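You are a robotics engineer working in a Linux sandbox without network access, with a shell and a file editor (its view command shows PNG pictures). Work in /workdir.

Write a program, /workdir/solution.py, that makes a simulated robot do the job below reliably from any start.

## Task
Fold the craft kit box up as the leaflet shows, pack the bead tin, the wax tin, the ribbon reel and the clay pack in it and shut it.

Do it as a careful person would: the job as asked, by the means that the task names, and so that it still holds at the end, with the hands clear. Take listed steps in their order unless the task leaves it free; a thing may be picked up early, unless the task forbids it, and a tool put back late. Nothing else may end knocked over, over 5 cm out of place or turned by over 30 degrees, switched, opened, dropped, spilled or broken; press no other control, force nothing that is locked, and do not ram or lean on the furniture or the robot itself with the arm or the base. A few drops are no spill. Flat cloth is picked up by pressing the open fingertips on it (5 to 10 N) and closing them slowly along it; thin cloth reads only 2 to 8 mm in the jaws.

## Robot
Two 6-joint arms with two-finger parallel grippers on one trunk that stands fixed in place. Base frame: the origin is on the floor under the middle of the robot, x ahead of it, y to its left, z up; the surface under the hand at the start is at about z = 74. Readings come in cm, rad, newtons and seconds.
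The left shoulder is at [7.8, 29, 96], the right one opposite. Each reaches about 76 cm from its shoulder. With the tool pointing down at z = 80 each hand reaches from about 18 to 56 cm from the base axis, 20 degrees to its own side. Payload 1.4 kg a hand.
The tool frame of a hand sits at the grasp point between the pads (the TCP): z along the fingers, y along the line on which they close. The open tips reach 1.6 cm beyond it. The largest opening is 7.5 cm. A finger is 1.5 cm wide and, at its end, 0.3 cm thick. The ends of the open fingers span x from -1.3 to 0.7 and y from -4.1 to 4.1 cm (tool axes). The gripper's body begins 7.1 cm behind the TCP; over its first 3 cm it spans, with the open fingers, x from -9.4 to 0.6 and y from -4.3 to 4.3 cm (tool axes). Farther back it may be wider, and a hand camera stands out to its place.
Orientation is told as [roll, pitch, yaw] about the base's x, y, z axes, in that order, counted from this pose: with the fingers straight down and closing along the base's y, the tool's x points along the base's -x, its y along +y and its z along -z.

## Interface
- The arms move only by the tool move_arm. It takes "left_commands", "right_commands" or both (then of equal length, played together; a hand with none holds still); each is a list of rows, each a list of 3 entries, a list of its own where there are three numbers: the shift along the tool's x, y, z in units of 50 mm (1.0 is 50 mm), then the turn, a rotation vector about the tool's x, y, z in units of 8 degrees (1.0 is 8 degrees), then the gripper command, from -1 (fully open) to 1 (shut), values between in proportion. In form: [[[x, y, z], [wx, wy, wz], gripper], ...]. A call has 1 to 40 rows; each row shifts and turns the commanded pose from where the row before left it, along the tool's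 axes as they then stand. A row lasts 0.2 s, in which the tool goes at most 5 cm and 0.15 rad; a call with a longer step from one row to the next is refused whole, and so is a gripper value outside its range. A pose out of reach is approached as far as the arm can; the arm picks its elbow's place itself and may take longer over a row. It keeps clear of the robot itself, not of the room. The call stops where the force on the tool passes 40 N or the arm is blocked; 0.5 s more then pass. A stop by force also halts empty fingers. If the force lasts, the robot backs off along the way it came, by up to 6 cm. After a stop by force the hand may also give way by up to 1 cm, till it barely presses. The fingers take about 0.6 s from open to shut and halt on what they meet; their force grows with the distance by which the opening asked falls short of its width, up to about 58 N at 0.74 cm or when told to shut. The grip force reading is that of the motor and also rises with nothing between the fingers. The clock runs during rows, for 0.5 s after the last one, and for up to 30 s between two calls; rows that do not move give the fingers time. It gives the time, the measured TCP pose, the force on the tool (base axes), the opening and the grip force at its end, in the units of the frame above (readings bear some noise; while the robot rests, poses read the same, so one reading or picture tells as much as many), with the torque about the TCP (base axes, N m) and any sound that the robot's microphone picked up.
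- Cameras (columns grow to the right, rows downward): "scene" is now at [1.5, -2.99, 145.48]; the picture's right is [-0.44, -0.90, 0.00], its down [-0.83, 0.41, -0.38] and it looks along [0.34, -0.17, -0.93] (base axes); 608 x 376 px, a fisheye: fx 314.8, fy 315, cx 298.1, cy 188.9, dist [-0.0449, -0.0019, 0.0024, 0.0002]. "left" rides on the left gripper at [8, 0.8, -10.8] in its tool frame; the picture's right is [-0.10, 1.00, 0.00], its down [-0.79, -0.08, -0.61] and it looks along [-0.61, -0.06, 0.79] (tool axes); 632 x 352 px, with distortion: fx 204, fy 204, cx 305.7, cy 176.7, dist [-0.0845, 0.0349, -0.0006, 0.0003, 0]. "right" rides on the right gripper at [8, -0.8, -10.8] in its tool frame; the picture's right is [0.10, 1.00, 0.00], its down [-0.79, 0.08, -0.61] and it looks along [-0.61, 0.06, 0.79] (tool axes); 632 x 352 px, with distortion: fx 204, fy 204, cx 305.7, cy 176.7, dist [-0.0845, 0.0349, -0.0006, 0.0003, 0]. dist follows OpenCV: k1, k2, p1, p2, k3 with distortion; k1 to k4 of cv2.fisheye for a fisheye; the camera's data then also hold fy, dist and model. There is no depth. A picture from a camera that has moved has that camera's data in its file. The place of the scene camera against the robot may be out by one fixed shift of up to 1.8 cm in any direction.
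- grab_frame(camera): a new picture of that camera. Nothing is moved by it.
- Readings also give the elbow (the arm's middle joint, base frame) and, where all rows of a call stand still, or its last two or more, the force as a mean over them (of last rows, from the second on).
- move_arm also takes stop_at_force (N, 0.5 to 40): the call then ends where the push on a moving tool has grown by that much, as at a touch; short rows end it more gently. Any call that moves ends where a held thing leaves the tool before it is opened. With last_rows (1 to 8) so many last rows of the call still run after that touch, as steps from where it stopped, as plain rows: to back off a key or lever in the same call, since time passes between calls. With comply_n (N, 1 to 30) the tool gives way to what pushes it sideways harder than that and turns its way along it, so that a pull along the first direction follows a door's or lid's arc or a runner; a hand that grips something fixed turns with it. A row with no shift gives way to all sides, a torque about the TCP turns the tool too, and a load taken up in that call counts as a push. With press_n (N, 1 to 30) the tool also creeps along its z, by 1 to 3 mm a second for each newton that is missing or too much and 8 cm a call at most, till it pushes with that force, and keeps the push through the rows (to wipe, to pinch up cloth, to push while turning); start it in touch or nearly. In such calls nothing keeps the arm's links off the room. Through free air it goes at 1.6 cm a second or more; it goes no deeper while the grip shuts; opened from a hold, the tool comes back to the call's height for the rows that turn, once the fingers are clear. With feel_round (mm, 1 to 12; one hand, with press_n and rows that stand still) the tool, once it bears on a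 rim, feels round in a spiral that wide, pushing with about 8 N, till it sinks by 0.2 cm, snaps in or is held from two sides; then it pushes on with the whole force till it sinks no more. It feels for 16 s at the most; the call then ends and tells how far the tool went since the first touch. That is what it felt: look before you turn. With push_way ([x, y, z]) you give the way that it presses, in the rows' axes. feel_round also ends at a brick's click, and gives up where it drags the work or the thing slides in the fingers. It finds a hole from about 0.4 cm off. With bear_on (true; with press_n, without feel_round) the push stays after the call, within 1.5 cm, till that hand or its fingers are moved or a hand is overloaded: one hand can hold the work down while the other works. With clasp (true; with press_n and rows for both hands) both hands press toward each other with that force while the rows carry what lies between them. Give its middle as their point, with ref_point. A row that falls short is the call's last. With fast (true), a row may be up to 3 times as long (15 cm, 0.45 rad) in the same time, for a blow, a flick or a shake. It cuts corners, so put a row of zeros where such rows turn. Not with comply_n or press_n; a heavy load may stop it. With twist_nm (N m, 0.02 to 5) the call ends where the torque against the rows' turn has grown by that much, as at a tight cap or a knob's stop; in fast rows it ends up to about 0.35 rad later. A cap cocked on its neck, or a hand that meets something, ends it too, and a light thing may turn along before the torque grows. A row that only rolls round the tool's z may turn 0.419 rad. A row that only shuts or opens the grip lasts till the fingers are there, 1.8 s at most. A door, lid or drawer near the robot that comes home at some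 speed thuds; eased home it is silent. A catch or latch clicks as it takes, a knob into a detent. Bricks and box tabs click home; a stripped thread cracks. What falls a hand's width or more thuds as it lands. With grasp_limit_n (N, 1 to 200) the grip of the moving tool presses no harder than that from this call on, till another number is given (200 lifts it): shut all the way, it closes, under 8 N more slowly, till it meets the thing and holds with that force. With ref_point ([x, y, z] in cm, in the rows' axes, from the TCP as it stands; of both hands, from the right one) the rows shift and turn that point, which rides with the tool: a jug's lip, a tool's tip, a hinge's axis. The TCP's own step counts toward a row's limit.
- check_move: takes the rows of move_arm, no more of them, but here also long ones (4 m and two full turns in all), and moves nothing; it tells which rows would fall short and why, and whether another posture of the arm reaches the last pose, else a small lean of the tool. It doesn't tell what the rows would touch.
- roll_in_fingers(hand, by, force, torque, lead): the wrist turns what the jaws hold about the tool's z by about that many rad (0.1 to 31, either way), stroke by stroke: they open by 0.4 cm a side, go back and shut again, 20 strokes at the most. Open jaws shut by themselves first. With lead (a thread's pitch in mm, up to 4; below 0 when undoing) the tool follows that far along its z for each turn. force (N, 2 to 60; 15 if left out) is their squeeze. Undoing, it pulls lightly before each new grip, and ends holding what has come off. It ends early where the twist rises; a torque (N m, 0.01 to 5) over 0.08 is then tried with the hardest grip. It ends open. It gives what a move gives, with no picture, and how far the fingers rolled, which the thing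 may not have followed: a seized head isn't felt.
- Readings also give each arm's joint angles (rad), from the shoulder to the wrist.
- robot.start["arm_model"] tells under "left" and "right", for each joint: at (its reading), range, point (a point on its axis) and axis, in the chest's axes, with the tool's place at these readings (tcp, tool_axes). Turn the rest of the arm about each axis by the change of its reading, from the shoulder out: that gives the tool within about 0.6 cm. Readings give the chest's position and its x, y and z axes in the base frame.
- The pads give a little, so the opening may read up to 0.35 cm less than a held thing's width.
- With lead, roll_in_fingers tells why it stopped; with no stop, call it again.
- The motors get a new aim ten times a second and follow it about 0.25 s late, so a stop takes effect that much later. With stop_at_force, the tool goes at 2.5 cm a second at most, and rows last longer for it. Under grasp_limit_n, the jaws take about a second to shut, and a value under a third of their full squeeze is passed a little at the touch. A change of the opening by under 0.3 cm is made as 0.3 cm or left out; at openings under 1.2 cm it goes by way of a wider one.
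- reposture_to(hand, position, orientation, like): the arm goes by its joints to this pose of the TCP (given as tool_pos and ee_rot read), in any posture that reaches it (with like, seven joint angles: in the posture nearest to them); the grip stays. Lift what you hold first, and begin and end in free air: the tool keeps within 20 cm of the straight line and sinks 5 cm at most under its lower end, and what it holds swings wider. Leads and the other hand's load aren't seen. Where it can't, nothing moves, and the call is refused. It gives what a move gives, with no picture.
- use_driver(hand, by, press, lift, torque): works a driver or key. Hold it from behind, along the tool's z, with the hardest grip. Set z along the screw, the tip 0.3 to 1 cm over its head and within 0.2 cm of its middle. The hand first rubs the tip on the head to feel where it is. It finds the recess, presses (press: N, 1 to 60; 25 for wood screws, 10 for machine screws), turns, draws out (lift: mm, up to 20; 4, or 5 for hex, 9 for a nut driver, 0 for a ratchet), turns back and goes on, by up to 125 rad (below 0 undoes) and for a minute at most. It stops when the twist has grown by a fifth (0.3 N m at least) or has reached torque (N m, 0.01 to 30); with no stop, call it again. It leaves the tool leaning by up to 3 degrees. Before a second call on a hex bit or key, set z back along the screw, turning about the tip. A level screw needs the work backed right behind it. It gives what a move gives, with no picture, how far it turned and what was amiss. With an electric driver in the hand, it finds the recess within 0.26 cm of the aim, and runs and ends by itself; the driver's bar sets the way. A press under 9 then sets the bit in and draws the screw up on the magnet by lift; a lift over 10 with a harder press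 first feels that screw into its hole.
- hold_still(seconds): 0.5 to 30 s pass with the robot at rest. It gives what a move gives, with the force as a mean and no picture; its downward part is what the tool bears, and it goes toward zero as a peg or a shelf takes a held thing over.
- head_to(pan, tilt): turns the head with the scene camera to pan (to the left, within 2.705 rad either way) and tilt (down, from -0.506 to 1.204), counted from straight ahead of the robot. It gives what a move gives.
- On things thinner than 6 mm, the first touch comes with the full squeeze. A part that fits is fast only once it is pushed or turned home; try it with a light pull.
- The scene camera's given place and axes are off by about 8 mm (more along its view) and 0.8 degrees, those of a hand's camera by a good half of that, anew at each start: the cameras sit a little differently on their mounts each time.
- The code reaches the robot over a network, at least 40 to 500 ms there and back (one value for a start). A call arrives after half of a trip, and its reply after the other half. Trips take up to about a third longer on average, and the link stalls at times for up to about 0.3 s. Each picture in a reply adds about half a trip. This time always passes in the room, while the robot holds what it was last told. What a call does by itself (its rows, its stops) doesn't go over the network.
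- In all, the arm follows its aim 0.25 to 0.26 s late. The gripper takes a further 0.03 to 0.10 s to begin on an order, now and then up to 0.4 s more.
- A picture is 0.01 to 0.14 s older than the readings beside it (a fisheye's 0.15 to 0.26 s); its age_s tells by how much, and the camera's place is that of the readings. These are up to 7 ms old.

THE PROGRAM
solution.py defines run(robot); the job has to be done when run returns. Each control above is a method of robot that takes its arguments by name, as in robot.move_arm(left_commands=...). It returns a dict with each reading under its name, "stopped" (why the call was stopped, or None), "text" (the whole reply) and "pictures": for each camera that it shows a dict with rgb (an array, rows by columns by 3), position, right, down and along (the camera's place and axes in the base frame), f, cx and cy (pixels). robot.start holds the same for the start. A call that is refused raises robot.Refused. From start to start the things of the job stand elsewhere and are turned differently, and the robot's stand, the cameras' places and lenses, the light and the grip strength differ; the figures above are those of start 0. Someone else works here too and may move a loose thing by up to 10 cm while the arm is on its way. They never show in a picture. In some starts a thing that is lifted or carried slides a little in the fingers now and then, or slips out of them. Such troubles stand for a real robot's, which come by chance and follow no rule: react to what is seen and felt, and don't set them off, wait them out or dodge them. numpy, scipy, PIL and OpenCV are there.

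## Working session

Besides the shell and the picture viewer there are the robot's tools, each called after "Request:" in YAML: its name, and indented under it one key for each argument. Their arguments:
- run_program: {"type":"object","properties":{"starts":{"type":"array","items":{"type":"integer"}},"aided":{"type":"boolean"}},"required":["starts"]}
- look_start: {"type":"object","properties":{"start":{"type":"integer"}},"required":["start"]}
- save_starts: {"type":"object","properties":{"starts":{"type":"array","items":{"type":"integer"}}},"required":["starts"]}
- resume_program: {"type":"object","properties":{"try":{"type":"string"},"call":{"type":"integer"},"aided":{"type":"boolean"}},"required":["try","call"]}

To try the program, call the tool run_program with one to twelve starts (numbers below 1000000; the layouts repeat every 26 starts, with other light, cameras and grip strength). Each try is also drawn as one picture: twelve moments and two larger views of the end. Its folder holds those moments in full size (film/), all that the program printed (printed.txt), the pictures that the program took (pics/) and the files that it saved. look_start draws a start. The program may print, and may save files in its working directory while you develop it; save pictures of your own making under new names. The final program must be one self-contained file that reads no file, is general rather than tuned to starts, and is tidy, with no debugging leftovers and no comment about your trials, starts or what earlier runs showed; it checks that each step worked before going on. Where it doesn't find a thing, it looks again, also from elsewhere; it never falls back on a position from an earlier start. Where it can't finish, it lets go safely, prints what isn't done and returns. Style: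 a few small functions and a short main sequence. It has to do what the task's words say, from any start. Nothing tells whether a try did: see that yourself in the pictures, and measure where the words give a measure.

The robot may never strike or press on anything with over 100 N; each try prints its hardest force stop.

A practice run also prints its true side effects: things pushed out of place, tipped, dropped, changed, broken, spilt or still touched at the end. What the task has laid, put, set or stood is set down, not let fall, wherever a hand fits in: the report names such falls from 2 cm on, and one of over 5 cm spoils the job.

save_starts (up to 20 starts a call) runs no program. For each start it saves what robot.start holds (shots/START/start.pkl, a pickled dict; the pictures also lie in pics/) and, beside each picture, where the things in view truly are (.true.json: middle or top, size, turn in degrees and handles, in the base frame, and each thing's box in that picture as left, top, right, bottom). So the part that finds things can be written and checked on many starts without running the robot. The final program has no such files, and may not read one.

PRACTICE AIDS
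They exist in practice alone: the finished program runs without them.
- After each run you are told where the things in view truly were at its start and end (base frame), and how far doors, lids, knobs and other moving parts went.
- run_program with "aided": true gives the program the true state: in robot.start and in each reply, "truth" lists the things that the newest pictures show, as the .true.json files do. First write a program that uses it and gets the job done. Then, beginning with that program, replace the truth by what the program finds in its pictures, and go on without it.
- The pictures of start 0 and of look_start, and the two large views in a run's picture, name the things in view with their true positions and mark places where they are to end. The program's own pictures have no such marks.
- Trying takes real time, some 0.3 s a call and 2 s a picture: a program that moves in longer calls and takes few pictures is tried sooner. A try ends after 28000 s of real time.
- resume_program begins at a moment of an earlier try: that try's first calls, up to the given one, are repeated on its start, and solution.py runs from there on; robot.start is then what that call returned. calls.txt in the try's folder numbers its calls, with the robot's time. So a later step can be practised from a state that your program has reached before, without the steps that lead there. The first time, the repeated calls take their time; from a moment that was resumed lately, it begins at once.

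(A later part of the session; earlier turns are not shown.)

```bash
cd /workdir; cat dev/p5_5pack.py dev/p5_6shut.py dev/p6_main.py
```

```text
# ---------------------------------------------------------------- packing

# A supply's hue beside the tray's grey (log of red over green and of green over blue), how far down its flank has that hue,
# its length and width, and the grip that it bears.
Supply = namedtuple('Supply', 'name hue flank length width grip')
SUPPLIES = [Supply('bead tin', (0, 0), 0, 4.8, 4.8, 12), Supply('wax tin', (0.18, 0.56), 1.6, 4.2, 4.2, 12),
            Supply('ribbon reel', (0.6, -0.18), 0, 4.6, 4.6, 10), Supply('clay pack', (0.43, 0.34), 1.6, 5.6, 3.8, 5)]
SLOTS = [(3.6, 3.4), (3.6, -3.4), (-2.2, 3.4), (-2.2, -3.4)]
CELL, DRAW = 0.2, 4.0


def grid(half):
    return np.dstack(np.meshgrid(*[np.arange(-half, half + CELL / 2, CELL)] * 2, 0)[:3])


def stencil(supply, yaw, slant):
    """Weights that add up the supply's top and flank, as seen at this slant, and take off a band round them."""
    u, v, _ = np.moveaxis(np.abs([(grid(6) + depth * slant) @ turn(2, yaw) for depth in np.linspace(0, supply.flank, 3)]), -1, 0)
    out = np.hypot(u, v) - supply.width / 2 if supply.length == supply.width else np.maximum(u - supply.length / 2, v - supply.width / 2)
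    inside, band = out.min(0) < -0.1, np.abs(out.min(0) - 0.5) < 0.5
    return (inside / inside.sum() - band / band.sum()).astype(np.float32)


def tray_grey(view, tray, box):
    """The log of the commonest hue on the tray's floor, if enough of that is seen."""
    floor = put(tray, np.array(list(product(range(-9, 10), range(-9, 10), [TABLE + 0.4]))))[None]
    colours = np.log(view.sample(floor, view.rgb)[view.sample(floor, view.unhidden(box.rim())) > 0.9] + 10)
    alike = np.linalg.norm(np.diff(colours)[:, None] - np.diff(colours), axis=-1) < 0.08
    return np.median(colours[alike[alike.sum(1).argmax()]], 0) if len(colours) > 80 else None


def find_supply(view, grey, supply, around, span):
    """How clearly a supply shows near a place, and a frame that lies where and as it does."""
    points = grid(span + 4) + vec(around.x, around.y, TABLE + 2.2)
    red, green, blue = np.moveaxis(np.log(view.sample(points, cv2.GaussianBlur(view.rgb, (0, 0), 0.7)) + 10) - grey, -1, 0)
    tolerance = 0.33 if any(supply.hue) else np.minimum(0.03 + (red + green + blue) / 5, 0.3)
    like = np.clip(tolerance - np.hypot(red - green - supply.hue[0], green - blue - supply.hue[1]), 0, 0.22).astype(np.float32)
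    for operation, size in ((cv2.MORPH_CLOSE, 9), (cv2.MORPH_TOPHAT, 37)):
        like = cv2.morphologyEx(like, operation, cv2.getStructuringElement(cv2.MORPH_ELLIPSE, (size, size)))
    like *= view.sample(points, view.unhidden(margin=-0.3))
    yaws = range(0, 180 if supply.length > supply.width else 1, 10)
    slant = np.clip((around.origin - view.eye) / (view.eye[2] - TABLE - 1.3), -1.3, 1.3) * (1, 1, 0)
    scores = np.array([cv2.filter2D(like, -1, stencil(supply, yaw, slant)) for yaw in yaws]) * (np.linalg.norm(grid(span + 4), axis=-1) < span)
    turned, *cell = np.unravel_index(scores.argmax(), scores.shape)
    return scores.max(), Box(*points[tuple(cell)][:2], yaws[turned])


def beside(points, spots):
    """How far points are from supplies that lie at these spots."""
    return np.min([np.maximum(np.hypot(points[..., 0] - x, points[..., 1] - y) - 2.5, points[..., 2] - TABLE - 2.2) for x, y in [(0, 999), *spots]], 0)


def astride(u, v, z, pitch, heading, width, push=0):
    """Jaws round a supply that lies at u, v, their ends so far over its ground."""
    x = np.interp(pitch, (-30, 0, 45), (-1.3, -0.5, 0.7))
    low = max((corner - x) * np.sin(np.radians(pitch)) for corner in (-1.3, 0.7))
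    return Box(0, 0, 0).way(vec(u, v, z + low + 0.35), pose(pitch, heading=heading), width, (0, 0, -push), vec(x, 0, 1.6))


def pickings(supply, avoid):
    """From a place with a good view down to a supply, and up again."""
    options, oblong = [], supply.length > supply.width
    for heading, (pitch, short) in product(range(0, 360, 15), [*product((-25, -12, 0, 10, 20, 30, 38, 45), [0]), *[(45, 1)] * oblong]):
        askew, endwise = oblong * abs((heading + 45) % 90 - 45), oblong and 45 < heading % 180 < 135
        if askew + short <= 15 * (not endwise):
            back = -turn(2, heading)[:2, 0]
            ways = [astride(*max(pitch - 20, 0) / 4 * back, 8 + max(pitch, 0) / 10, min(pitch, 32), heading, OPEN)]
            ways += [astride(*(short + z * max(pitch, 0) / 130) * back, z, pitch, heading, OPEN, push) for z, push in ((4, 0), (0, 2.5), (4, 0))]
            options.append((abs(pitch - 10) / 4 + askew + 12 * endwise + 15 * short, ways, (pitch, supply.length if endwise else supply.width)))
    return Moves(options, avoid, tray=False)


def layings(box, supply, pick, free):
    """From above the box down to a free slot, and up again; the hand is pitched much as it was when it took the supply."""
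    (held, size), options = pick.notes, []
    headings = [a for a in range(0, 360, 15) if supply.length == supply.width or abs((a + 45) % 90 - 45) <= 15]
    for slot, heading, pitch in product(free, headings, held + np.arange(-24, 17, 8)):
        steps = (8, 0, 0), (0, 0, 3), (0, size + 1, 1), (8, size + 1, 0)
        askew = (supply.length > supply.width) * (heading % 90 > 0)
        depth = supply.length if (heading % 180 in (0, 15, 165)) == (size == supply.width) else supply.width
        cost = abs(pitch - held) ** 2 / 30 + 8 * askew + 5 * ((supply.width > 4.5) == (slot[0] < 0)) + 3 * (depth > 5)
        options.append((cost, [astride(*slot, z, pitch, heading, width, push) for z, width, push in steps], slot))
    return Moves(options, lambda balls: np.minimum(box.distance(balls, WALLS), beside(balls, set(SLOTS) - set(free))), sides=(pick.arm.side,))


def tray_hooks(heading, far):
    """Shut fingers inside the tray's rim draw it against this heading."""
    rim = 9.8 / np.abs(turn(2, heading)[:2, 0]).max()
    steps = (2, 9, 0, 0), (2, 0, 0, 3), (0, 0, 1.5, 3), (-far, 0, 3, 3), (1 - far, 1, 0, 0), (1 - far, 6, 0, 0)
    return Moves([(pitch / 4, [astride(*(inside - rim) * turn(2, heading)[:2, 0], z, pitch, heading, 0)._replace(force=turn(2, heading) @ vec(-pull, 0, -push))
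                               for inside, z, pull, push in steps], None) for pitch in (15, 25, 35)], tray=False)


class Packer:
    """Takes the supplies into the box one by one."""

    def __init__(self, job):
        self.job, self.rig, self.greys, self.free, self.tries = job, job.rig, {}, list(SLOTS), Counter()
        self.spots, self.shift = dict.fromkeys(SUPPLIES, Box(*job.room.tray)), np.zeros(3)

    def sighted(self, view, supply, span):
        """Looks for a supply round where it was; tells whether it is there."""
        if (grey := tray_grey(view, self.job.room.tray, self.job.box)) is not None:
            self.greys[view.camera] = grey
        grey = self.greys.get(view.camera, self.greys.get('scene'))
        score, spot = find_supply(view, grey, supply, self.spots[supply], span) if grey is not None else (0, None)
        if score > 0.08:
            self.spots[supply] = spot
        return score > 0.08

    def seek(self, supplies):
        """Finds supplies with one camera after the other, ever farther from where they were."""
        self.job.park(*self.rig.arms)
        for span, camera in product((10, 18, 32), ('scene', 'right', 'left')):
            view = self.job.sight.view(camera)
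            if not (supplies := [supply for supply in supplies if not self.sighted(view, supply, span)]):
                return
        raise Failed(f'the {supplies[0].name} was not found')

    def picks(self, supply):
        """The good plans for taking a supply, one for each arm and pitch, the cheapest first."""
        spot, box = self.spots[supply], self.job.box
        others = [(other.x, other.y) for other in self.spots.values() if other is not spot]
        others += [box.world((*slot, 0))[:2] for slot in SLOTS if slot not in self.free]
        world = lambda balls: spot.world(balls - TABLE * Z)
        moves = pickings(supply, lambda balls: np.minimum(box.distance(world(balls), WALLS), beside(world(balls), others)))
        plans = sorted((plan.crowded() for arm in self.rig.arms for plan in moves.plans(arm, [spot], self.job.room, 40)), key=lambda plan: plan.cost)
        return [plan for i, plan in enumerate(plans)
                if plan.cost < plans[0].cost + 20 and not any(other.arm is plan.arm and other.notes == plan.notes for other in plans[:i])]

    def plan_carry(self, supply, picks):
        """The pick that goes best with laying the supply into the box, and the plan for that."""
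        box, shape = self.job.box, self.job.box.moved()
        lays = [layings(shape, supply, pick, self.free) for pick in picks]
        costs = [pick.cost + min(lay.best([pick.arm], [box], self.job.room).cost, 30 + max(20 - pick.notes[0], 0)) for pick, lay in zip(picks, lays)]
        spread = shape.folded(front=0, back=0, **dict.fromkeys(SIDES.values(), 0))
        return picks[np.argmin(costs)], *self.job.arrange(lays[np.argmin(costs)], shapes=[spread], content=20)

    def track_tray(self):
        """Sees where the tray is, and how far that is from where it stood at first."""
        job = self.job
        views = job.first_view.correct(job.sight.errors[CAMERAS['scene']]), job.sight.view('scene')
        start, now = (find_tray(view, job.room.tray[:, None] + np.outer((7.5, 7.5, 18), (-1, 1))) for view in views)
        if start is not None and now is not None:
            job.room.tray, self.shift = now, (now - start) * (1, 1, 0)

    def draw_tray(self, spot):
        """Draws the tray a little nearer, to bring its far corner within reach; it has to stay near its place."""
        room, arm = self.job.room, min(self.rig.arms, key=lambda arm: np.hypot(spot.x - 6, spot.y - 30 * arm.side))
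        heading = np.degrees(np.arctan2(spot.y - 30 * arm.side, spot.x - 6))
        self.track_tray()
        away, aside, _ = self.shift @ turn(2, heading)
        far = away + np.sqrt(max(DRAW ** 2 - aside ** 2, 0))
        self.tries['draw'] += 1
        if far > 0.6:
            plan = tray_hooks(heading - room.tray[2], far + 0.4 * (self.tries['draw'] - 1)).best([arm], [Box(*room.tray)], room)
            self.job.travel(arm, plan.at(Box(*room.tray))[0]._replace(width=OPEN))
            if (tray := find_tray(self.job.sight.view(arm.name), room.tray[:, None] + np.outer((3, 3, 9), (-1, 1)))) is not None:
                room.tray = tray
            arm.go(*plan.at(Box(*room.tray)), step=0.8)
            room.tray, self.shift = (place - far * turn(2, heading)[:, 0] for place in (room.tray, self.shift))

    def pick_up(self, supply, plan):
        """Looks from close by and takes a supply; gives the ways that led to it, or None if it has moved or is missed."""
        arm, before = plan.arm, self.spots[supply]
        self.job.travel(arm, plan.at(before)[0])
        if not self.sighted(self.job.sight.view(arm.name), supply, 3):
            self.tries['look', supply] += 1
            if self.tries['look', supply] % 3:
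                return None
        spot = self.spots[supply]
        turned = (spot.yaw - before.yaw + 90) % 180 - 90
        if abs(turned) > 30:
            return None
        _, *ways = plan.at(Box(spot.x, spot.y, before.yaw + turned))
        arm.go(ways[0], step=1.3)
        arm.descend(ways[1])
        if not self.holds(arm, supply, plan.notes[1]):
            return self.job.let_go(arm)
        return ways

    def holds(self, arm, supply, size):
        arm.grip(0, supply.grip, still=4)
        return abs(arm.width() - size) < 0.8

    def lay_down(self, supply, plan, size, source):
        """Tells whether the supply has got into its slot; if it cannot, it is put back."""
        arm = plan.arm
        for attempt in range(3):
            with suppress(Halted):
                arm.go(lifted(source[2]._replace(width=0) if attempt == 0 else arm.way, 4), step=1.3)
                _, down, opened, up = self.job.approach(plan, berth=3.5)
                arm.descend(down)
                if arm.miss()[2] > -1.2 - 0.4 * attempt and arm.width() > size - 0.8:
                    arm.go(opened._replace(at=arm.way.at), step=9, still=2)
                    arm.go(up, step=1.5)
                    return True
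            if not self.holds(arm, supply, size):
                self.spots[supply] = Box(*arm.point()[:2], 0)
                return False
        self.job.travel(arm, source[0]._replace(width=0), berth=3.5)
        arm.go(source[1]._replace(width=0), source[1], source[2])
        return False

    def carry(self, supply, picks):
        """Tells whether a supply was laid into the box, and sees where it has come to lie."""
        job, (pick, lay) = self.job, self.plan_carry(supply, picks)
        job.park(self.rig.other(pick.arm))
        if not (source := self.pick_up(supply, pick)) or not self.lay_down(supply, lay, pick.notes[1], source):
            return False
        self.tries['lay', supply] += 1
        job.park(pick.arm)
        job.sight.expect(place=0.5)
        job.look()
        self.spots[supply] = Box(*job.box.world((*lay.notes, 0))[:2], job.box.yaw + 90)
        self.sighted(job.sight.view('scene'), supply, 6)
        return True

    def slot_of(self, supply):
        """The slot that a supply lies in well enough: clear of the other slots and of where the tuck goes."""
        spot, lays = self.spots[supply], self.tries['lay', supply]
        at = self.job.box.local(spot.origin)[:2]
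        slot = min(self.free, key=lambda slot: np.linalg.norm(at - slot))
        depth = supply.width + (supply.length - supply.width) * abs(np.cos(np.radians(spot.yaw - self.job.box.yaw)))
        well = np.linalg.norm(at - slot) < 1.5 + 0.4 * lays and at[0] - depth / 2 > -5.8
        return slot if np.abs(at).max() < 7 and (well or lays > 2 or self.picks(supply)[0].cost > 60) else None

    def pack(self, supply):
        for _ in range(14):
            if slot := self.slot_of(supply):
                return self.free.remove(slot)
            spot, picks = self.spots[supply], self.picks(supply)
            far = np.hypot(spot.x - 6, abs(spot.y) - 30) > 61 and np.abs(within(self.job.room.tray, spot.origin)).max() < 10
            try:
                if picks[0].cost > 35 and far and self.tries['draw'] < 4:
                    self.draw_tray(spot)
                elif picks[0].cost > 500:
                    raise Failed(f'the {supply.name} is out of reach')
                elif self.carry(supply, picks):
                    continue
            except Halted:
                self.job.withdraw()
            self.seek(self.spots)
        raise Failed(f'the {supply.name} is not packed')


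def pack_supplies(job):
    packer = Packer(job)
    packer.seek(SUPPLIES)
    while packer.spots:
        supply = min(packer.spots, key=lambda supply: packer.picks(supply)[0].cost - 4 * (supply.length - supply.width))
        packer.pack(supply)
        del packer.spots[supply]
    job.room.heap = 0.5


# ---------------------------------------------------------------- shutting the lid

# The creases of the back and of the lid, how far from its crease the lid is pushed (beyond 14: by its edge), and how hard.
SWING = [(45, 0, 15, 0.3), (60, 1, 15, 0.5), (75, 3, 15, 0.8), (88, 6, 15, 1), (90, 18, 11.5, 1.5), (90, 32, 9, 2), (90, 45, 7, 2.5), (90, 58, 7, 3)]
HOME = [(90, 81, 11, 0), (90, 90, 11, 14)]
# The creases of the lid and of the tuck, and the pushes on them: the tuck is bent, and then goes down behind the front wall.
TUCK_IN = [(58, 42, 3, 0), (58, 52, 3, 1.5), (58, 68, 3, 3), (59, 85, 3.5, 4.5), (61, 106, 4, 5),
           (66, 108, 4, 5), (72, 108, 5, 5), (77, 106, 12, 5), (83, 106, 16, 4)]
BENDING, LOWERING = slice(-11, -6), slice(-7, -2)
# The corners of the shut fingers at their end and a little behind it.
END, FLANK = (np.array(list(product((x, 0.7), (-y, y), [z]))) for x, y, z in ((-1.3, 0.3, 1.6), (-3.7, 0.85, -0.8)))


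def swing(box):
    """The rows of SWING from where the lid stands."""
    back, lid = box.angles['back'], box.angles['lid']
    rows = [(max(row[0], back), max(row[1], min(lid, 58)), *row[2:]) for row in SWING if sum(row[:2]) > min(back + lid + 5, 140)]
    return [(back, lid, rows[0][2], 0)] + rows


def lid_push(R, shape, r, push, drag=0):
    """The flank of the shut fingers pushes the lid by its edge or its tuck, or their end pushes its face and drags it forward."""
    at, axes = shape.on('lid', 12.45 + min(r, 14.3), 0, -CARD / 2), shape.frame('lid')[0]
    corners, towards = (FLANK, vec(-1, 0, 0)) if r > 14 else (END, axes[:, 2])
    if r > 14:
        u, _, z = shape.on('tuck', 30.8, 0) - at
        at[0] += max(u + z * overhang(R), 0)
    return Box(0, 0, 0).way(at, R, 0, axes @ (drag, 0, push), corners[np.argmax(corners @ (R @ DOWN).T @ towards)])


def overhang(R):
    return 0.23 * abs(R[0, 1]) - R[0, 2] / R[2, 2]


def lid_pushes(box):
    """The drag on the lid keeps the box from sliding off under the push on the tuck."""
    rows = swing(box) + [(90, lid, 7, push, against / 2) for lid, _, push, against in TUCK_IN[:1] * 2 + TUCK_IN] + HOME
    shapes, options = [(box.folded(back=back, lid=lid), *rest) for back, lid, *rest in rows], []
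    for heading, pitch, first, last in product(range(-90, 91, 30), (-12, 0, 12, 24), (-15, 0, 15), (0, 12, 24)):
        turns = turn(1, np.interp([sum(row[:2]) for row in rows], (45, 130), (first, last))) @ pose(pitch, heading=heading)
        ways = [lid_push(R, *shape) for shape, R in zip(shapes, turns)]
        start = ways[0]._replace(at=ways[0].at + vec(2.5, 0, 0))
        cost = 60 * max(overhang(turns[0]) - 0.25, 0) + 0.15 * (abs(pitch) + abs(last - 12))
        options.append((cost, [start._replace(at=start.at + 8 * Z), start] + ways, (heading, pitch, first, last)))
    return Moves(options)


def tuck_guides(box):
    """Shut fingers keep the box from sliding while the lid swings up, and then steer the tuck in behind the front wall."""
    edges = [(box.folded(back=90, lid=lid, tuck=tuck).on('tuck', 30.8, 0, -CARD / 2), push) for lid, tuck, _, push in TUCK_IN]
    aside = (-12, edges[0][0][2] - 2, 22, 0)
    steps = [(-11, 11, 22, 0), (-10, 3.6, 35, 0)] + [(-8.2, 3.6, 35, 0)] * len(swing(box)) + [(-12, 4, 35, 0), aside]
    steps += [(min(u - 0.3, -5.7), max(z - 2, 5.2), 22, push) for (u, _, z), push in edges] + [aside] * len(HOME)
    return Moves([(abs(slant) / 5, [box.way(vec(u, 0, z), turn(1, -lean) @ turn(0, slant) @ turn(2, 90 * flip), 0, (push, 0, 0))
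                                    for u, z, lean, push in steps], (flip, slant)) for flip, slant in product((1, -1), range(-30, 31, 10))], abreast=True)


def swing_up(job, guide, push):
    guide.arm.go(*job.approach(guide)[1:3], grasp_limit_n=200)
    push.arm.go(*job.approach(push, alone=False)[1:BENDING.start])
    job.sight.expect(job.box.folded(back=90, lid=58), place=0.6, back=3, lid=4, tuck=8)
    job.look(guide.arm, push.arm)


def tuck_in(job, guide, push):
    """The tuck is in when the lid goes down; if it stays high, the tuck stands on the wall and is bent again."""
    guiding, pushing, part = guide.at(job.box), push.at(job.box), BENDING
    guide.arm.go(*guiding[part.start - 2:part.start])
    for _ in range(3):
        job.rig.play({guide.arm: guiding[part], push.arm: pushing[part]}, step=0.7)
        job.sight.expect(job.box.folded(back=90, lid=61, tuck=102), place=0.7, lid=4, tuck=8)
        job.look(guide.arm, push.arm)
        guiding, part = guide.at(job.box), slice(LOWERING.start, LOWERING.start + 1)
        more = 1.5 * np.clip((guiding[part][0].at - guide.arm.point()) @ job.box.R[:, 0], 0, 1.5) * job.box.R[:, 0]
        job.rig.play({guide.arm: [way._replace(force=way.force + more) for way in guiding[LOWERING]], push.arm: pushing[LOWERING]}, step=0.7)
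        if push.arm.miss()[2] > -0.6:
            return
    push.arm.go(pushing[BENDING.start])
    raise Halted('the tuck does not go in')


def press_home(job, guide, push):
    """The lid is let go between two presses, in case the tuck has caught on a supply."""
    free = guide.arm.way._replace(force=np.zeros(3))
    job.rig.play({guide.arm: [free], push.arm: [push.arm.way._replace(force=-16 * Z)]})
    guide.arm.go(guide.at(job.box)[-1])
    push.arm.go(lifted(push.arm.way, 0), lifted(push.arm.way, 6.8))
    job.sight.expect(job.box.folded(back=88, lid=86, tuck=90), place=1, back=2, lid=4, tuck=4)
    job.look(guide.arm, push.arm)
    push.arm.go(*push.at(job.box)[-len(HOME):], still=3)
    push.arm.go(lifted(push.arm.way, 0), lifted(push.arm.way, 14))


def close_lid(job):
    """The box is given room behind it, since it slides that way under the push on the tuck."""
    shape = job.box.moved()
    plans = job.arrange(lid_pushes(shape), helper=tuck_guides(shape), shapes=[shape.folded(back=0, lid=90, tuck=0)])
    try:
        for stage in (swing_up, tuck_in, press_home):
            stage(job, *plans)
    finally:
        job.sight.expect(guesses=[dict(back=55, lid=50, tuck=60), dict(back=90, lid=75, tuck=100), dict(back=87, lid=91, tuck=88)],
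                         place=0.8, back=3, lid=6, tuck=6)


def shut_lid(job):
    def press_lid():
        job.overfolds['lid'] += 1
        press(job, presses(-4.5).best(job.rig.arms, [job.box], job.room), lid=4, tuck=4)

    angle = lambda: job.box.angles['back'] + job.box.angles['lid']
    job.complete('the lid is not shut', lambda: angle() > 178 - 2 * job.overfolds['lid'], lambda: press_lid() if angle() > 167 else close_lid(job), 7)
    job.park(*job.rig.arms)


def run(robot):
    job = Job(robot)
    try:
        job.survey()
        raise_flaps(job, SIDES.values(), 86)
        fold_ears(job)
        fold_front(job)
        crease_back(job)
        fold_lid_flaps(job)
        set_down(job)
        pack_supplies(job)
        shut_lid(job)
    except (Failed, Halted) as trouble:
        print(f'The job is not done: {trouble}; the steps after that were left out.')
        if job.room:
            job.withdraw()
```

```bash
cd /workdir; cat dev/p5_1flaps.py dev/p5_2ears.py dev/p5_3front.py dev/p5_4back.py
```

```text
# ---------------------------------------------------------------- flaps: the sides, the lid's wings and its tuck

# The middle of each flap's crease, the heading from there to its free edge, and its length.
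FLAPS = {'left side': ((0, 8.65), 90, 4.8), 'right side': ((0, -8.65), -90, 4.8),
         'left wing': ((21.3, 8.2), 90, 3.9), 'right wing': ((21.3, -8.2), -90, 3.9), 'tuck': ((26.75, 0), 0, 4.05)}
WINGS, PRESS = ('left wing', 'right wing'), 24


class Pincer:
    """Open jaws across a crease: the inner finger pins the card, the outer one works the flap."""

    def __init__(self, box, flap, shift, flip, slant):
        (u, v), heading, self.length = FLAPS[flap]
        self.box, self.flap, self.flip, self.slant, self.axes = box.folded(tilt=0), flap, flip, slant, turn(2, heading)
        self.crease = vec(u, v, 0) + shift * self.axes[:, 1]

    def way(self, behind, z, tilt, width, press=0.0, pull=0.0):
        """The inner finger is so far behind the crease, and the hand is tilted so that the outer finger rises.

        A slanted hand is skewed, so that the finger meets the card's edge with its low corner."""
        R = self.axes @ turn(1, -tilt) @ turn(2, (90 - 6 * np.sign(self.slant)) * self.flip) @ turn(1, -self.slant)
        return self.box.way(self.crease + self.axes @ vec(-behind, 0, z), R, width, self.axes @ vec(-pull, 0, -press), finger(width, self.flip))

    def descent(self, behind, tilt, slope=None):
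        """Ways down onto the card; a lid that stands up at this slope is taken down round its crease."""
        slope = 0 if 'side' in self.flap else self.box.angles['back'] if slope is None else slope
        ways = [(self.way(behind, z, tilt, OPEN), share * slope) for z, share in ((7 - slope / 12, 1), (1.3, 1), (1.3, 0.5), (1.3, 0))]
        return [way._replace(at=self.box.folded(tilt=-angle).world(self.box.local(way.at))) for way, angle in ways]

    def behind(self, arm):
        return (self.crease - self.box.local(arm.point(finger(arm.width(), self.flip)))) @ self.axes[:, 0]

    def narrowest(self, behind, tilt):
        """The tuck holds the lid shut by its spring, so it must not be folded much beyond a right angle."""
        return (self.flap == 'tuck') * ((behind - 0.7) * np.cos(np.radians(tilt)) + 4 * np.sin(np.radians(tilt)))


def pincers(box, flap):
    options = []
    for notes in product((0, -2, 2, -4, 4)[:3 if 'wing' in flap else 5], (1, -1), range(-20, 41, 10)):
        pincer, near = Pincer(box, flap, *notes), 6.5 - FLAPS[flap][2]
        ways = [pincer.descent(near, -2)[0], pincer.way(near, 0.3, -2, OPEN, PRESS), pincer.way(near, 0.3, 40, 6, PRESS, 3),
                pincer.way(4.8, 0.3, 38, 2, PRESS)]
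        options.append((abs(notes[0]) + abs(notes[2]) * 0.35, ways, notes))
    standing = [panel for panel in WALLS if 'side' not in flap and panel not in (flap, 'lid', 'back') and box.angles[panel] > 30]
    lid_down = box.folded(back=0, tilt=max(box.tilt, box.angles['back']))
    return Moves(options, standing and (lambda balls: lid_down.distance(balls[:, 1:], standing) - 0.8 * (flap == 'tuck')))


def catch(arm, pincer, angle, squeeze=16, top=40, gap=1.0, pull=4):
    """Squeezes the edge of a low flap towards its crease and tilts the hand, so that the flap comes up with it."""
    way, length, a = pincer.way, pincer.length, np.radians(angle)
    behind = min(OPEN - gap - length * np.cos(a), length + 0.3)
    arm.go(*pincer.descent(behind, -2.3), way(behind, 0.3, -2.3, OPEN, PRESS), step=1.3, grasp_limit_n=200)
    arm.go(arm.way._replace(width=OPEN - gap - 1.6), step=9, still=3, grasp_limit_n=squeeze)
    behind, reach, ways = pincer.behind(arm), np.clip(arm.width() - length * np.cos(a), 0.5, 5), []
    for tilt in np.linspace(0, top, 5)[1:]:
        t, least = np.radians(tilt), pincer.narrowest(behind, tilt)
        width = max(reach * np.cos(t) + np.sqrt(max(length ** 2 - (length * np.sin(a) + reach * np.sin(t)) ** 2, 0)), least)
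        ways.append(way(behind, 0.3, tilt, width, PRESS, pull)._replace(width=max(width - 1.2, least)))
    arm.go(*ways, step=0.5)
    least = pincer.narrowest(behind, 35)
    arm.go(way(behind, 0.3, 35, max(least, 1.8), PRESS, pull)._replace(width=least), step=0.6, still=3)
    release(arm, pincer, behind, PRESS / 2)


def overfold(arm, pincer):
    """Folds a standing flap far over, since it springs back by two fifths; a wing is laid right down."""
    way, behind, flat = pincer.way, 4.9, 'wing' in pincer.flap
    press = 20 if flat else PRESS
    arm.go(*pincer.descent(behind, 15), way(behind, 0.3, 16, OPEN, press), step=1.3, grasp_limit_n=200 if flat else 18)
    if flat:
        level = way(behind, 0.3, 0, 2.5, press)
        arm.go(way(behind, 0.3, 28, 5.5, press), way(behind, 0.3, 28, 3.6, press), way(behind, 0.3, 20, 2.6, press),
               level._replace(at=level.at + level.R @ (TIP - level.off), off=TIP), way(behind, 0.3, 25, 2.6, 0.7 * press), step=0.5)
    else:
        arm.go(way(behind, 0.3, 35, 5, press), way(behind, 0.3, 35, 2.5, press)._replace(width=0), step=0.6, still=3)
    release(arm, pincer, behind, 0.7 * press)


def release(arm, pincer, behind, press):
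    """Lets a flap spring back slowly; let go at once, it would swing past its rest."""
    way, width = pincer.way, max(arm.width(), 2.6)
    arm.go(way(behind, 0.3, 28, width, press), step=1.5, grasp_limit_n=200)
    arm.go(*(way(behind, 0.3, tilt, max(wider, width), press) for tilt, wider in ((28, 4.6), (22, 6), (20, OPEN))), step=0.3)
    arm.go(way(behind, 1, 20, OPEN), *pincer.descent(behind, 10, 30)[2::-1], step=2)


def raise_flap(job, flap, least):
    """Folds a flap up till it stays at this angle."""
    def work():
        plan, = job.arrange(pincers(job.box.moved(), flap), shapes=[job.box.folded(0, back=0)] * ('side' not in flap))
        job.approach(plan)
        pincer, angle = Pincer(job.box, flap, *plan.notes), job.box.angles[flap]
        guesses = [{**rest, flap: a} for rest in job.box.rests() for a in range(0, 100, 15)]
        job.sight.expect(guesses=guesses, place=0.5, tilt=3 * ('side' not in flap), back=3 * ('side' not in flap), **{flap: 9})
        if angle < 50:
            catch(plan.arm, pincer, max(angle, 0))
        else:
            overfold(plan.arm, pincer)
            job.overfolds[flap] += 1

    job.complete(f'the {flap} is not up', lambda: job.box.angles[flap] >= least - 4 * job.overfolds[flap], work, 14)


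def raise_flaps(job, flaps, least):
    for flap in sorted(flaps, key=lambda flap: share_out(job.rig, job.room, job.box, [pincers(job.box.moved(), flap)])[0]):
        raise_flap(job, flap, least)


def fold_lid_flaps(job):
    """The wings are checked again after the tuck, since the hand works close by them."""
    raise_flaps(job, WINGS, 90)
    raise_flap(job, 'tuck', 38)
    for wing in WINGS:
        job.park(*job.rig.arms)
        job.sight.expect(guesses=[{}, {wing: 45}, {wing: 70}], **{wing: 6})
        raise_flap(job, wing, 88)


# ---------------------------------------------------------------- the ears

# Each ear with its side (1 left) and its end of the box (1 back).
EARS = {'left front ear': (1, -1), 'left back ear': (1, 1), 'right back ear': (-1, 1), 'right front ear': (-1, -1)}


def leant(towards, degrees):
    return Rotation.from_rotvec(np.cross(Z, towards) * np.radians(degrees)).as_matrix()


@lru_cache
def ear_sweeps(s, e):
    """The shut fingers push an ear round by its foot; pushed higher up, it would tip its wall in and jam."""
    angles = np.radians([0, 25, 50, 75, 100, 125])
    outward = np.array([(e * np.sin(a), s * np.cos(a), 0) for a in angles])
    path = [vec(e * (7.32 + 4 * np.cos(a)), s * (8.9 - 3.2 * np.sin(a)), 1.5 + 0.4 * np.sin(min(a, 1.57))) for a in angles] + 0.6 * outward
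    start, blade = path[0] + 2.8 * outward[0], np.array(list(product((-0.8, 3.6), (-1.25, 1.25), [3.6])))
    spots = [(start + 6 * Z, 0, 0), (start, 0, 0), *zip(path, range(6), (0, 3, 4, 4, 4, 3)), (path[3], 3, 0), (path[2], 2, 0), (path[2] + 6 * Z, 2, 0)]
    options = []
    for leans in ((0, 0), (15, 0), (30, 0), (15, 15), (30, 15), (30, 30)):
        leaning = np.array([leant(n, lean) for n, lean in zip(outward, np.interp(angles, (0.9, 1.8), leans))])
        for spin, (pitch, heading) in product(range(0, 360, 30), [(0, 0), *product((15, 30), range(0, 360, 60))]):
            R = leaning @ pose(pitch, yaw=spin - heading, heading=heading)
            ahead = np.maximum(-np.einsum('aij,bj,ai->ab', R, blade, outward).min(1), 0)
            if (cost := ahead @ (18, 18, 12, 3, 1, 8) + 0.1 * (sum(leans) + pitch)) < 30:
                options.append((cost, [Box(0, 0, 0).way(at, R[i], 0, -push * outward[i]) for at, i, push in spots], (spin, pitch, heading, leans)))
    return Moves(options)


@lru_cache
def ear_presses(s, e):
    """The open jaws slide along the side wall and shut the ear against it, so that it springs back to a right angle."""
    outline = np.array([(x, 0, h) for h in np.arange(0, 5, 0.25) for x in (-1, 1 + h)])
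    steps = [(-4, 3.6, 6.4, 8), (-4, 3.6, 6.4, 1.7), (0, 3.6, 6.4, 1.6), (2.4, 3.3, 5.6, 1.5), (3.6, 2.4, 3.4, 1.5), (4.5, 1.5, 1.9, 1.5),
             (5, 1.35, 1.5, 1.5), (3, 3, 4.6, 1.5), (-1, 3.6, 6, 1.5), (-2, 3.6, 6, 8)]
    options = []
    for flip, pitch in product((0, 180), range(-40, 41, 10)):
        edge = outline @ pose(pitch, yaw=flip).T
        lead = (-e * edge[edge[:, 2] < 3.1, 0]).max()
        options.append((4 * lead, [Box(0, 0, 0).way(vec(e * (7.32 - along + lead), s * (8.8 - inside + width / 2), z), pose(pitch, yaw=flip), width)
                                   for along, inside, width, z in steps], (flip, pitch)))
    return Moves(options)


def push_ear(job, ear, plan, guesses):
    ways = job.approach(plan, alone=False)
    job.sight.expect(guesses=[{ear: a} for a in guesses], place=0.4, **{ear: 9, SIDES[EARS[ear][0]]: 3})
    plan.arm.go(*ways[:7], still=2 * (ways[0].width > 0), grasp_limit_n=200)
    plan.arm.go(*ways[7:])
    job.look(plan.arm)


def ear_parts(box, ear):
    s, e = EARS[ear]
    return [ear_sweeps(s, e)] * bool(box.angles[ear] <= 45) + [ear_presses(s, e)], wall_grips(box.moved(), [-s], (-3, 0, 3), (5, 20), push=12)


def fold_ear(job, ear):
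    def work():
        parts, grips = ear_parts(job.box, ear)
        hold, *plans = job.arrange(*parts, helper=grips)
        job.take(hold)
        if job.box.angles[ear] <= 45:
            push_ear(job, ear, plans[0], range(-10, 90, 15))
        if job.box.angles[ear] > 45:
            push_ear(job, ear, plans[-1], range(40, 110, 15))
            job.overfolds[ear] += 1
        else:
            job.blame()
        job.let_go(hold.arm)
        job.sight.expect(place=0.4, **{SIDES[hold.notes[0]]: 3})

    job.complete(f'the {ear} is not folded in', lambda: job.box.angles[ear] >= 84 - 4 * job.overfolds[ear], work, 9)


def fold_ears(job):
    ears = [ear for ear in EARS if job.box.angles[ear] < 84 - 4 * job.overfolds[ear] or not job.overfolds[ear]]
    while ears:
        ears.sort(key=lambda ear: -share_out(job.rig, job.room, job.box, *ear_parts(job.box, ear))[0])
        fold_ear(job, ears.pop())


# ---------------------------------------------------------------- the front: wall, top and inner wall

TILT = 18
CHAIN = 'front', 'top', 'inner'
# The box's tilt, the three creases, where the finger bears on the inner wall, the share of the hand's lean, its opening, its push and lift.
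RAISE = [(18, -3, 5, 4, 17.7, 1, 0, 1.5, 1), (18, 12, 5, 4, 17.7, 1, 0, 1.5, 1.2), (18, 28, 5, 4, 17.7, 1, 0, 1.5, 1),
         (14, 44, 5, 4, 17.7, 1, 0, 1.5, 0.5), (9, 58, 5, 4, 17.7, 1, 0, 1.5, 0), (0, 75, 8, 5, 16.2, 1, 0, 2, 0)]
ROLL = [(0, 91, 10, 8, 16.4, 1, 0, 3, 0), (0, 91, 30, 8, 16.4, 1, 3, 4, 0), (0, 91, 50, 8, 16.4, 1, 6, 4, 0), (0, 91, 70, 8, 16.4, 1, 6.5, 4, 0),
        (0, 91, 88, 8, 16.4, 0.8, 6, 4, 0), (0, 91, 92, 28, 16.4, 0.5, 4.4, 5, 0), (0, 91, 92, 50, 16.3, 0.3, 3.4, 5, 0)]
# The creases as they may come to rest.
SPRUNG = [dict(zip(CHAIN, angles)) for angles in ((0, 0, 0), (25, 5, 5), (50, 10, 3), (52, 45, 2), (18, 50, 30), (52, 57, 36), (90, 80, 100))]


class Roller:
    """Jaws across the front: one finger lifts the three panels by their edge and rolls them over the ears.

    If they are curled from an earlier try, the other finger lifts the front wall."""

    def __init__(self, box, flip, v, slant, lean):
        self.box, self.flip, self.v, self.slant, self.lean = box, flip, v, slant, lean
        self.now = np.array([box.angles[panel] for panel in CHAIN])
        self.curled = self.now[1:].sum() > 68

    def hand(self, lean):
        return turn(1, -lean) @ turn(0, self.slant) @ turn(2, 90 * self.flip)

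    def bearing(self, tilt, front, top, inner, r, share, width, push, lift):
        angles = np.maximum((front, top, inner), self.now - 4)
        shape = self.box.folded(tilt, **dict(zip(CHAIN, angles)))
        off = vec(-0.6, -0.8 * self.flip, -0.5) if r > 17 else finger(width, -self.flip)
        return shape.way(shape.on('inner', -r, self.v, -CARD / 2), self.hand(share * self.lean + tilt), width,
                         shape.frame('inner')[0] @ vec(lift, 0, push), off)

    def propping(self, front, r, lean, width, push):
        shape = self.box.folded(front=front)
        return shape.way(shape.on('front', -r, self.v, -CARD / 2), self.hand(lean), width, (push, 0, 0), finger(width, self.flip))

    def raising(self):
        """The box's tilts and the hand's ways while the front comes up."""
        front = self.now[0]
        if self.curled:
            steps = (-0.3, 0), (0.3, 2), (0.7, 3), (1, 4)
            tilts, ways = [0] * 4, [self.propping(max(front + (91 - front) * t, 10), 11.3, 48, OPEN, push) for t, push in steps]
        else:
            rows = RAISE if front < 25 else [(0, a, 0, 0, *RAISE[4][4:]) for a in np.linspace(front, max(front, 62), 3)] + RAISE[5:]
            tilts, ways = [row[0] for row in rows], [self.bearing(*row) for row in rows]
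        back, under = (2.5, 0) if self.curled else (4.2, 2)
        lead = [ways[0]._replace(at=ways[0].at + self.box.R @ vec(-u, 0, z), force=np.zeros(3)) for u, z in ((back, 6), (back, -under), (0.5, -under))]
        return tilts, lead + ways

    def rolling(self):
        ways = [self.bearing(*row) for row in ROLL]
        return [self.propping(91, 11.3, 45, 5.2, 4), self.propping(91, 10.2, 26, 4.7, 4)] + ways[-2:] if self.curled else ways

    def astride(self, lean, width, z=1.8, push=0):
        return self.box.way(vec(-7.8 + width / 2, self.v, z), self.hand(lean), width, (0, 0, -push))


def rollers(box):
    options = []
    for flip, v, slant, lean in product((1, -1), (0, -3, 3), range(-30, 41, 10), (30, 20)):
        roller = Roller(box, flip, v, slant, lean)
        ways = roller.raising()[1] + roller.rolling() + [roller.astride(-4, 1)]
        options.append((abs(v) + (30 - lean) / 2 + abs(slant - 15 * flip) / 5, ways, (flip, v, slant, lean)))
    return Moves(options)


def raise_front(job, holder, worker, roller):
    """One hand tips the box's front up, so that the other gets under the edge, and then holds the box down."""
    grip, (tilts, ways) = holder.way._replace(force=np.zeros(3)), roller.raising()
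    held = [carried(grip, roller.box, roller.box.folded(tilt)) for tilt in tilts]
    holder.go(grip, held[0])
    worker.go(*ways[:3])
    job.rig.play({holder: held, worker: ways[3:]}, step=0.7)
    holder.go(grip._replace(force=-18 * Z))
    job.sight.expect(guesses=[dict(front=88 if roller.curled else 70, top=roller.now[1] + 6), {}], place=0.7, front=8, top=5, inner=5)
    job.look(worker, holder)
    if job.box.angles['front'] < 40:
        raise Halted('the front has not come up')
    roller.box = roller.box.moved(job.box.x, job.box.y, job.box.yaw)


def roll_over(arm, roller):
    extra = np.zeros(3)
    for way in roller.rolling():
        arm.go(way._replace(force=way.force + 0.7 * extra), grasp_limit_n=20)
        arm.insist()
        extra = arm.way.force - way.force


def lock(arm, roller):
    """Squeezes the double wall and rocks it, till the tabs ride over the floor into their slots."""
    for _ in range(3):
        with suppress(Slipped):
            arm.go(roller.astride(6, min(arm.way.width, 3.4), 1.2), roller.astride(6, 2.2, 1.2), still=2, grasp_limit_n=200)
            break
    if arm.width() > 3:
        raise Halted('the inner wall has not come down')
    for lean in (12, 15, 18):
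        arm.go(roller.astride(6, 1.8)._replace(width=0), still=2, grasp_limit_n=200)
        arm.go(roller.astride(lean, 1.5)._replace(width=0), step=0.5)
        arm.go(roller.astride(-4, 1.1, push=4)._replace(width=0), step=0.5)
        if arm.width() < 1.05:
            break


def right_side_wall(job, s, arm):
    """Pinches a side upright, where the crease's friction then keeps it, so that its ears stand level."""
    plan = wall_grips(job.box.moved(), [s], (-3, 0, 3), (-4,)).best([arm], [job.box], job.room)
    if plan.cost < 100:
        job.take(plan)
        job.let_go(arm)


def roll_front(job):
    if job.box.angles['front'] < 25:
        fold_ears(job)
    shape = job.box.moved()
    passed = [shape.folded(front=91, top=top, inner=8) for top in (10, 30, 50, 70)]
    hold, roll = job.arrange(rollers(shape), helper=wall_grips(shape, SIDES, (2, 3.5, 5), (0,), 18, [(0, [TILT])], passed))
    right_side_wall(job, -hold.notes[0], roll.arm)
    job.take(hold)
    job.approach(roll, alone=False)
    roller = Roller(job.box, *roll.notes)
    try:
        raise_front(job, hold.arm, roll.arm, roller)
        roll_over(roll.arm, roller)
        lock(roll.arm, roller)
    finally:
        job.sight.expect(guesses=SPRUNG, place=1, front=8, top=10, inner=10)
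    job.let_go(roll.arm)
    job.let_go(hold.arm)


def presses(u):
    """Shut fingers press down at the height of the walls."""
    return Moves([(abs(v) / 2 + abs(pitch) / 4 + abs(askew) / 8,
                   [Box(0, 0, 0).way(vec(u, v, z), pose(pitch, yaw=flip, heading=askew), 0, (0, 0, -push))
                    for z, push in ((10, 0), (6.5, 0), (5.1, 18), (6, 0), (10, 0))], None)
                  for v, pitch, flip, askew in product((0, -4, 4), (-15, 0, 15), (0, 180), range(-45, 46, 15))])


def press(job, plan, **expected):
    ways = job.approach(plan)
    job.sight.expect(place=0.4, **expected)
    plan.arm.go(*ways[:3], still=3)
    plan.arm.go(*ways[3:], step=2)


def seat_tabs(job):
    """Presses on the top of the double wall, so that the tabs click home."""
    job.overfolds['top'] += 1
    press(job, *job.arrange(presses(-7.1)), guesses=SPRUNG[-2:], front=3, top=5, inner=5)


def fold_front(job):
    up = lambda: job.box.angles['front'] > 80
    job.complete('the front wall is not locked', lambda: up() and (job.rig.clicks > 1 or job.overfolds['top'] > 2),
                 lambda: seat_tabs(job) if up() else roll_front(job), 8)


# ---------------------------------------------------------------- the back

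def tip(job, courses, outcomes):
    """Pinches a side and tips the box about the crease of its back wall, while the lid stays on the table."""
    plan, = job.arrange(wall_grips(job.box.moved(), SIDES, (-3, 0, 3), (0,), courses=courses), shapes=[job.box.folded(0)])
    job.take(plan)
    box, grip = job.box, plan.arm.way
    job.sight.expect(guesses=outcomes, place=1.2, tilt=6, back=6)
    plan.arm.go(*(carried(grip, box, box.folded(tilt))._replace(force=-3 * Z) for tilt in plan.notes[2]))
    job.let_go(plan.arm)


def crease_back(job):
    """The back is folded to a right angle, or nearly so where the hand has no room for that."""
    courses = [(2 * (88 - top), (10, 20, 30, 45, 60, top - 8, top, 60, top - 48)) for top in (88, 80, 72)]
    outcomes = [dict(tilt=0, back=0), dict(tilt=0, back=28), dict(tilt=32, back=0)]
    job.complete('the back wall is not creased', lambda: job.box.tilt + job.box.angles['back'] > 15, lambda: tip(job, courses, outcomes), 4)


def set_down(job):
    job.complete('the box is not on its base', lambda: job.box.tilt < 8, lambda: tip(job, [(0, (20, 10, 0))], job.box.rests()[::-1]), 4)
```

```bash
cd /workdir; for s in 17 20; do echo "=== $s"; grep -v "^   look" runs/063_start$s/log.txt | cut -c1-220 | tail -32; done
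```

```text
=== 17
 lay c545 wax tin (-2.2, 3.4) True
   lies -1.6,2.9 (-2.2, 3.4) -1.8,2.6,1.2
   plans r19:(3.6,3.4)
   sighted 550 right ribbon reel 3 True 40.4,-30.7,0.0 true 41.5,-31.3,75.3 y83
 pick c554 ribbon reel r5 (30, 4.6) True w4.9
   STOP 556 stopped in row 26 (right hand): the held thing left the tool; the commanded pose is now the measured one
 lay c557 ribbon reel (3.6, 3.4) False
   lies 5.6,0.1 None 5.7,0.1,2.2
   sighted 561 left ribbon reel 3 True 39.2,10.6,0.0 true 40.5,10.3,76.2 y154
 pick c565 ribbon reel l18 (10, 4.6) True w4.9
 lay c572 ribbon reel (3.6, 3.4) True
   lies 3.2,2.7 (3.6, 3.4) 3.2,3.1,1.2
   items 3.1,-3.2,1.2 -1.8,2.6,1.2 3.2,3.1,1.2 -3.7,-3.9,1.2
== pack c576 t1451 real 1613
   seen 24.6+-0.0
   plans l4:(1,-20) r4:(90,24,0,12)
 swung c586 [37.7 15.4 y-62] B90 L63 RS91
 tucked c592 #130 37.4,15.2,-64.5 [38.5 14.3 y-69] B87 L88 tk110
 shut c603 t1510 #132 [37.8 16.3 y-66] tk90
   seen 87.2+88.3
 shut c610 t1529 #134 [37.8 16.3 y-66] 
   blame l 0.4,0.4,2.0,0.7,1.6,-0.7
   seen 87.6+88.3
 shut c616 t1543 #136 [37.8 16.3 y-66] 
   blame l 0.2,0.3,2.2,0.7,1.6,1.7
   seen 87.7+85.5
 shut c622 t1558 #138 [37.8 16.3 y-66] 
   blame l 0.5,0.4,2.1,0.7,1.6,-1.2
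   seen 87.8+86.8
== shut c623 t1564 real 1737
last [37.8 16.3 y-66] 
end real 1738
=== 20
   slide l0 43,19,227 40,21,257 39,22,258
   sighted 509 left clay pack 3 True 67.5,3.3,160.0 true 67.0,4.1,75.3 y161
 pick c513 clay pack l35 (45, 3.8) True w3.8
 lay c520 clay pack (3.6, -3.4) True
   lies 3.3,-3.7 (3.6, -3.4) 3.3,-3.7,1.2
   items -2.0,-4.4,1.2 3.1,2.9,1.2 -3.5,2.9,1.2 3.3,-3.7,1.2
== pack c524 t1219 real 1358
   seen 24.5+0.0
   slide l0 39,22,258 37,12,248 37,12,249
   plans l0:(1,0) r2:(90,0,0,24)
 swung c541 [37.5 12.0 y-111] B90 L65 LS89 rbe90
   blame r 0.5,0.2,2.3,0.6,1.6,0.8
   HALTED c558 the tuck does not go
   seen 52.1+45.2
   plans l0:(1,0) r2:(-90,0,0,24)
 swung c576 [35.2 8.5 y-115] B85 L70 lbe89 rw93
 tucked c582 #130 33.6,5.4,242.6 [30.1 -0.8 y-116] B90 L82
   TEXT 589 heard: thud, thud, thud
   blame r 1.0,0.1,2.0,0.7,1.5,-1.7
   HALTED c589 a hand has strayed
   HALTED c598 the box is not seen
   seen 86.5+88.6
   TEXT 600 right hand out of reach, approached as far as the arm can: row 19 (row 19: the arm would meet the robot's body; short by 0.6 cm and 0.0 rad)
   blame r 1.2,0.1,2.4,0.6,1.6,-0.3
   HALTED c600 a pose is out of rea
   HALTED c605 the box is not seen
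   HALTED c606 the box is not seen
   HALTED c607 the box is not seen
   seen 86.5+88.6
FAILED the lid is not shut
last [38.6 -22.3 y-175 t37] B46 L64 tk62
end real 1578
```

```bash
cd /workdir; grep -v "^   look" runs/063_start17/log.txt | cut -c1-200 | sed -n '/== down/,/lay c545/p'; grep "^   look" runs/063_start20/log.txt | tail -14 | cut -c1-200; ls runs/063_start20 | grep -E "look5[2-9]"; cat dev/mont.py
```

```text
== down c478 t1225 real 1402
   slide l0 40,33,-103 37,15,-63 37,15,-63
   sighted 489 right clay pack 3 True 41.8,-21.7,80.0 true 42.7,-21.8,75.3 y83
 pick c493 clay pack r2 (20, 3.8) True w3.8
   STOP 495 stopped in row 1 (right hand): the held thing left the tool; the commanded pose is now the measured one
 lay c496 clay pack (3.6, -3.4) False
   sighted 500 right clay pack 3 True 41.5,-22.9,80.0 true 42.8,-22.1,75.3 y80
 pick c504 clay pack r5 (30, 3.8) True w3.8
 lay c512 clay pack (-2.2, -3.4) True
   sighted 515 scene clay pack 6 False 32.8,15.9,27.0 true 32.5,16.7,75.2 y117
   lies -2.2,-3.4 (-2.2, -3.4) -3.7,-3.9,1.2
   sighted 517 right bead tin 3 True 49.6,-31.9,0.0 true 51.0,-32.5,75.3 y83
 pick c521 bead tin r0 (10, 4.8) True w4.6
 lay c529 bead tin (3.6, -3.4) True
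   lies 3.2,-3.4 (3.6, -3.4) 3.2,-3.1,1.2
   sighted 534 right wax tin 3 True 51.4,-22.7,0.0 true 52.2,-23.0,75.3 y83
 pick c538 wax tin r5 (30, 4.2) True w4.1
 lay c545 wax tin (-2.2, 3.4) True
   look 125 lrs True -0.1,-0.1,-0.9,0.0 {'tk': '98/78'}
   look 130 lrs True 0.0,-0.1,-0.4,0.0 {'tk': '99/81'}
   look 131 lrs False 3.6,6.5,-1.4,0.0 {'L': '86/64', 'tk': '90/61'}
   look 132 slr True -0.2,-0.2,-0.9,0.0 {'L': '88/64', 'tk': '89/61'}
   look 133 s False -8.8,21.0,58.1,-37.0 {}
   look 134 s False -22.1,18.3,-109.4,-37.0 {}
   look 135 s False -22.1,18.3,-109.4,-37.0 {}
   look 136 s True -24.5,15.7,-94.4,-37.0 {}
   look 137 s False -24.5,15.7,-94.4,-37.0 {}
   look 138 s False -22.1,18.3,-108.8,-37.0 {}
   look 139 s False -22.1,18.3,-108.8,-37.0 {}
   look 140 s False -22.1,18.1,-108.8,-37.0 {}
   look 141 s False -22.1,18.1,-108.8,-37.0 {}
   look 142 s False -22.5,18.0,-106.9,-37.0 {}
import cv2, numpy as np, sys, glob
# usage: mont.py out cols scale files...
out, cols, sc = sys.argv[1], int(sys.argv[2]), float(sys.argv[3])
ims=[]
for f in sys.argv[4:]:
    im=cv2.imread(f)
    if 'left' in f.split('/')[-1] or 'right' in f.split('/')[-1]: im=cv2.rotate(im,cv2.ROTATE_180)
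    c=np.zeros((376,632,3),np.uint8)
    if im.shape[0]>376 or im.shape[1]>632: 
        k=min(376/im.shape[0],632/im.shape[1]); im=cv2.resize(im,None,fx=k,fy=k,interpolation=cv2.INTER_AREA)
    c[:im.shape[0],:im.shape[1]]=im[:376,:632]
    c=cv2.resize(c,None,fx=sc,fy=sc,interpolation=cv2.INTER_CUBIC if sc>1 else cv2.INTER_AREA)
    cv2.putText(c,f.split('/')[-1][:-4],(5,18),0,0.55,(0,255,0),2)
    ims.append(c)
while len(ims)%cols: ims.append(np.zeros_like(ims[0]))
cv2.imwrite(out,np.vstack([np.hstack(ims[i:i+cols]) for i in range(0,len(ims),cols)]))
```

```bash
cd /workdir; for s in 19 23; do echo "=== $s"; grep -v "^   look" runs/063_start$s/log.txt | cut -c1-200 | sed -n '/== ears/,$p'; done
```

```text
=== 19
== ears c289 t604 real 771
   plans l4:(1,87,[18]) r7:(-1,0,20,30)
   TEXT 290 left hand out of reach, approached as far as the arm can: row 16 (row 16: the arm would meet the other arm; short by 0.8 cm and 0.052 rad)
   blame l -0.0,1.1,1.3,0.9,0.9,1.3
   HALTED c290 a pose is out of rea
   APART 297 0.5
   TEXT 297 left hand out of reach, approached as far as the arm can: row 2 (row 2: the arm would meet the other arm; short by 0.9 cm and 0.052 rad)
   TEXT 298 right hand out of reach, approached as far as the arm can: row 2 (row 2: the arm would meet the other arm; short by 2.3 cm and 0.07 rad)
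   plans l4:(1,87,[18]) r7:(-1,0,20,30)
 raised c325 #72 37.5,7.5,78.7 70,9,3 [37.0 7.2 y78] F70 T6 I5 LS91 lfe89 RS78 rfe85
   STOP 341 stopped in row 2 (right hand): the held thing left the tool; the commanded pose is now the measured one
   blame r 0.2,0.6,2.1,0.6,1.0,0.3
   HALTED c341 stopped in row 2 (ri
   HALTED c350 the box is not seen
   HALTED c351 the box is not seen
   HALTED c352 the box is not seen
   HALTED c353 the box is not seen
   HALTED c354 the box is not seen
   HALTED c355 the box is not seen
FAILED the front wall is not locked
last [30.0 -25.1 y88 t37] F55 T62 I35 B-34 LS81 lfe84 RS81
end real 934
=== 23
== ears c266 t637 real 769
   slide l2 31,4,19 49,9,19 49,8,18
   plans l5:(1,87,[18]) r4:(1,-3,20,30)
 raised c293 #68 49.4,8.3,19.7 69,6,-1 [50.8 8.7 y20] F72 T6 I5 LS89 lfe88 RS81
 lock c315 t734 #69 [50.8 8.6 y20] F90 T77 I102 lfe90 RS89 rfe90
   TEXT 319 heard: click, click
 seat_tabs c322 t750 #71 [50.8 8.6 y20] T84 I95
   blame l 0.5,0.8,1.3,1.0,1.6,0.8
== front c322 t750 real 917
   slide l5 50,8,20 31,24,-50 32,24,-51
FAILED no place was found where the hands can reach the box
last [32.5 24.0 y-50] 
end real 939
```

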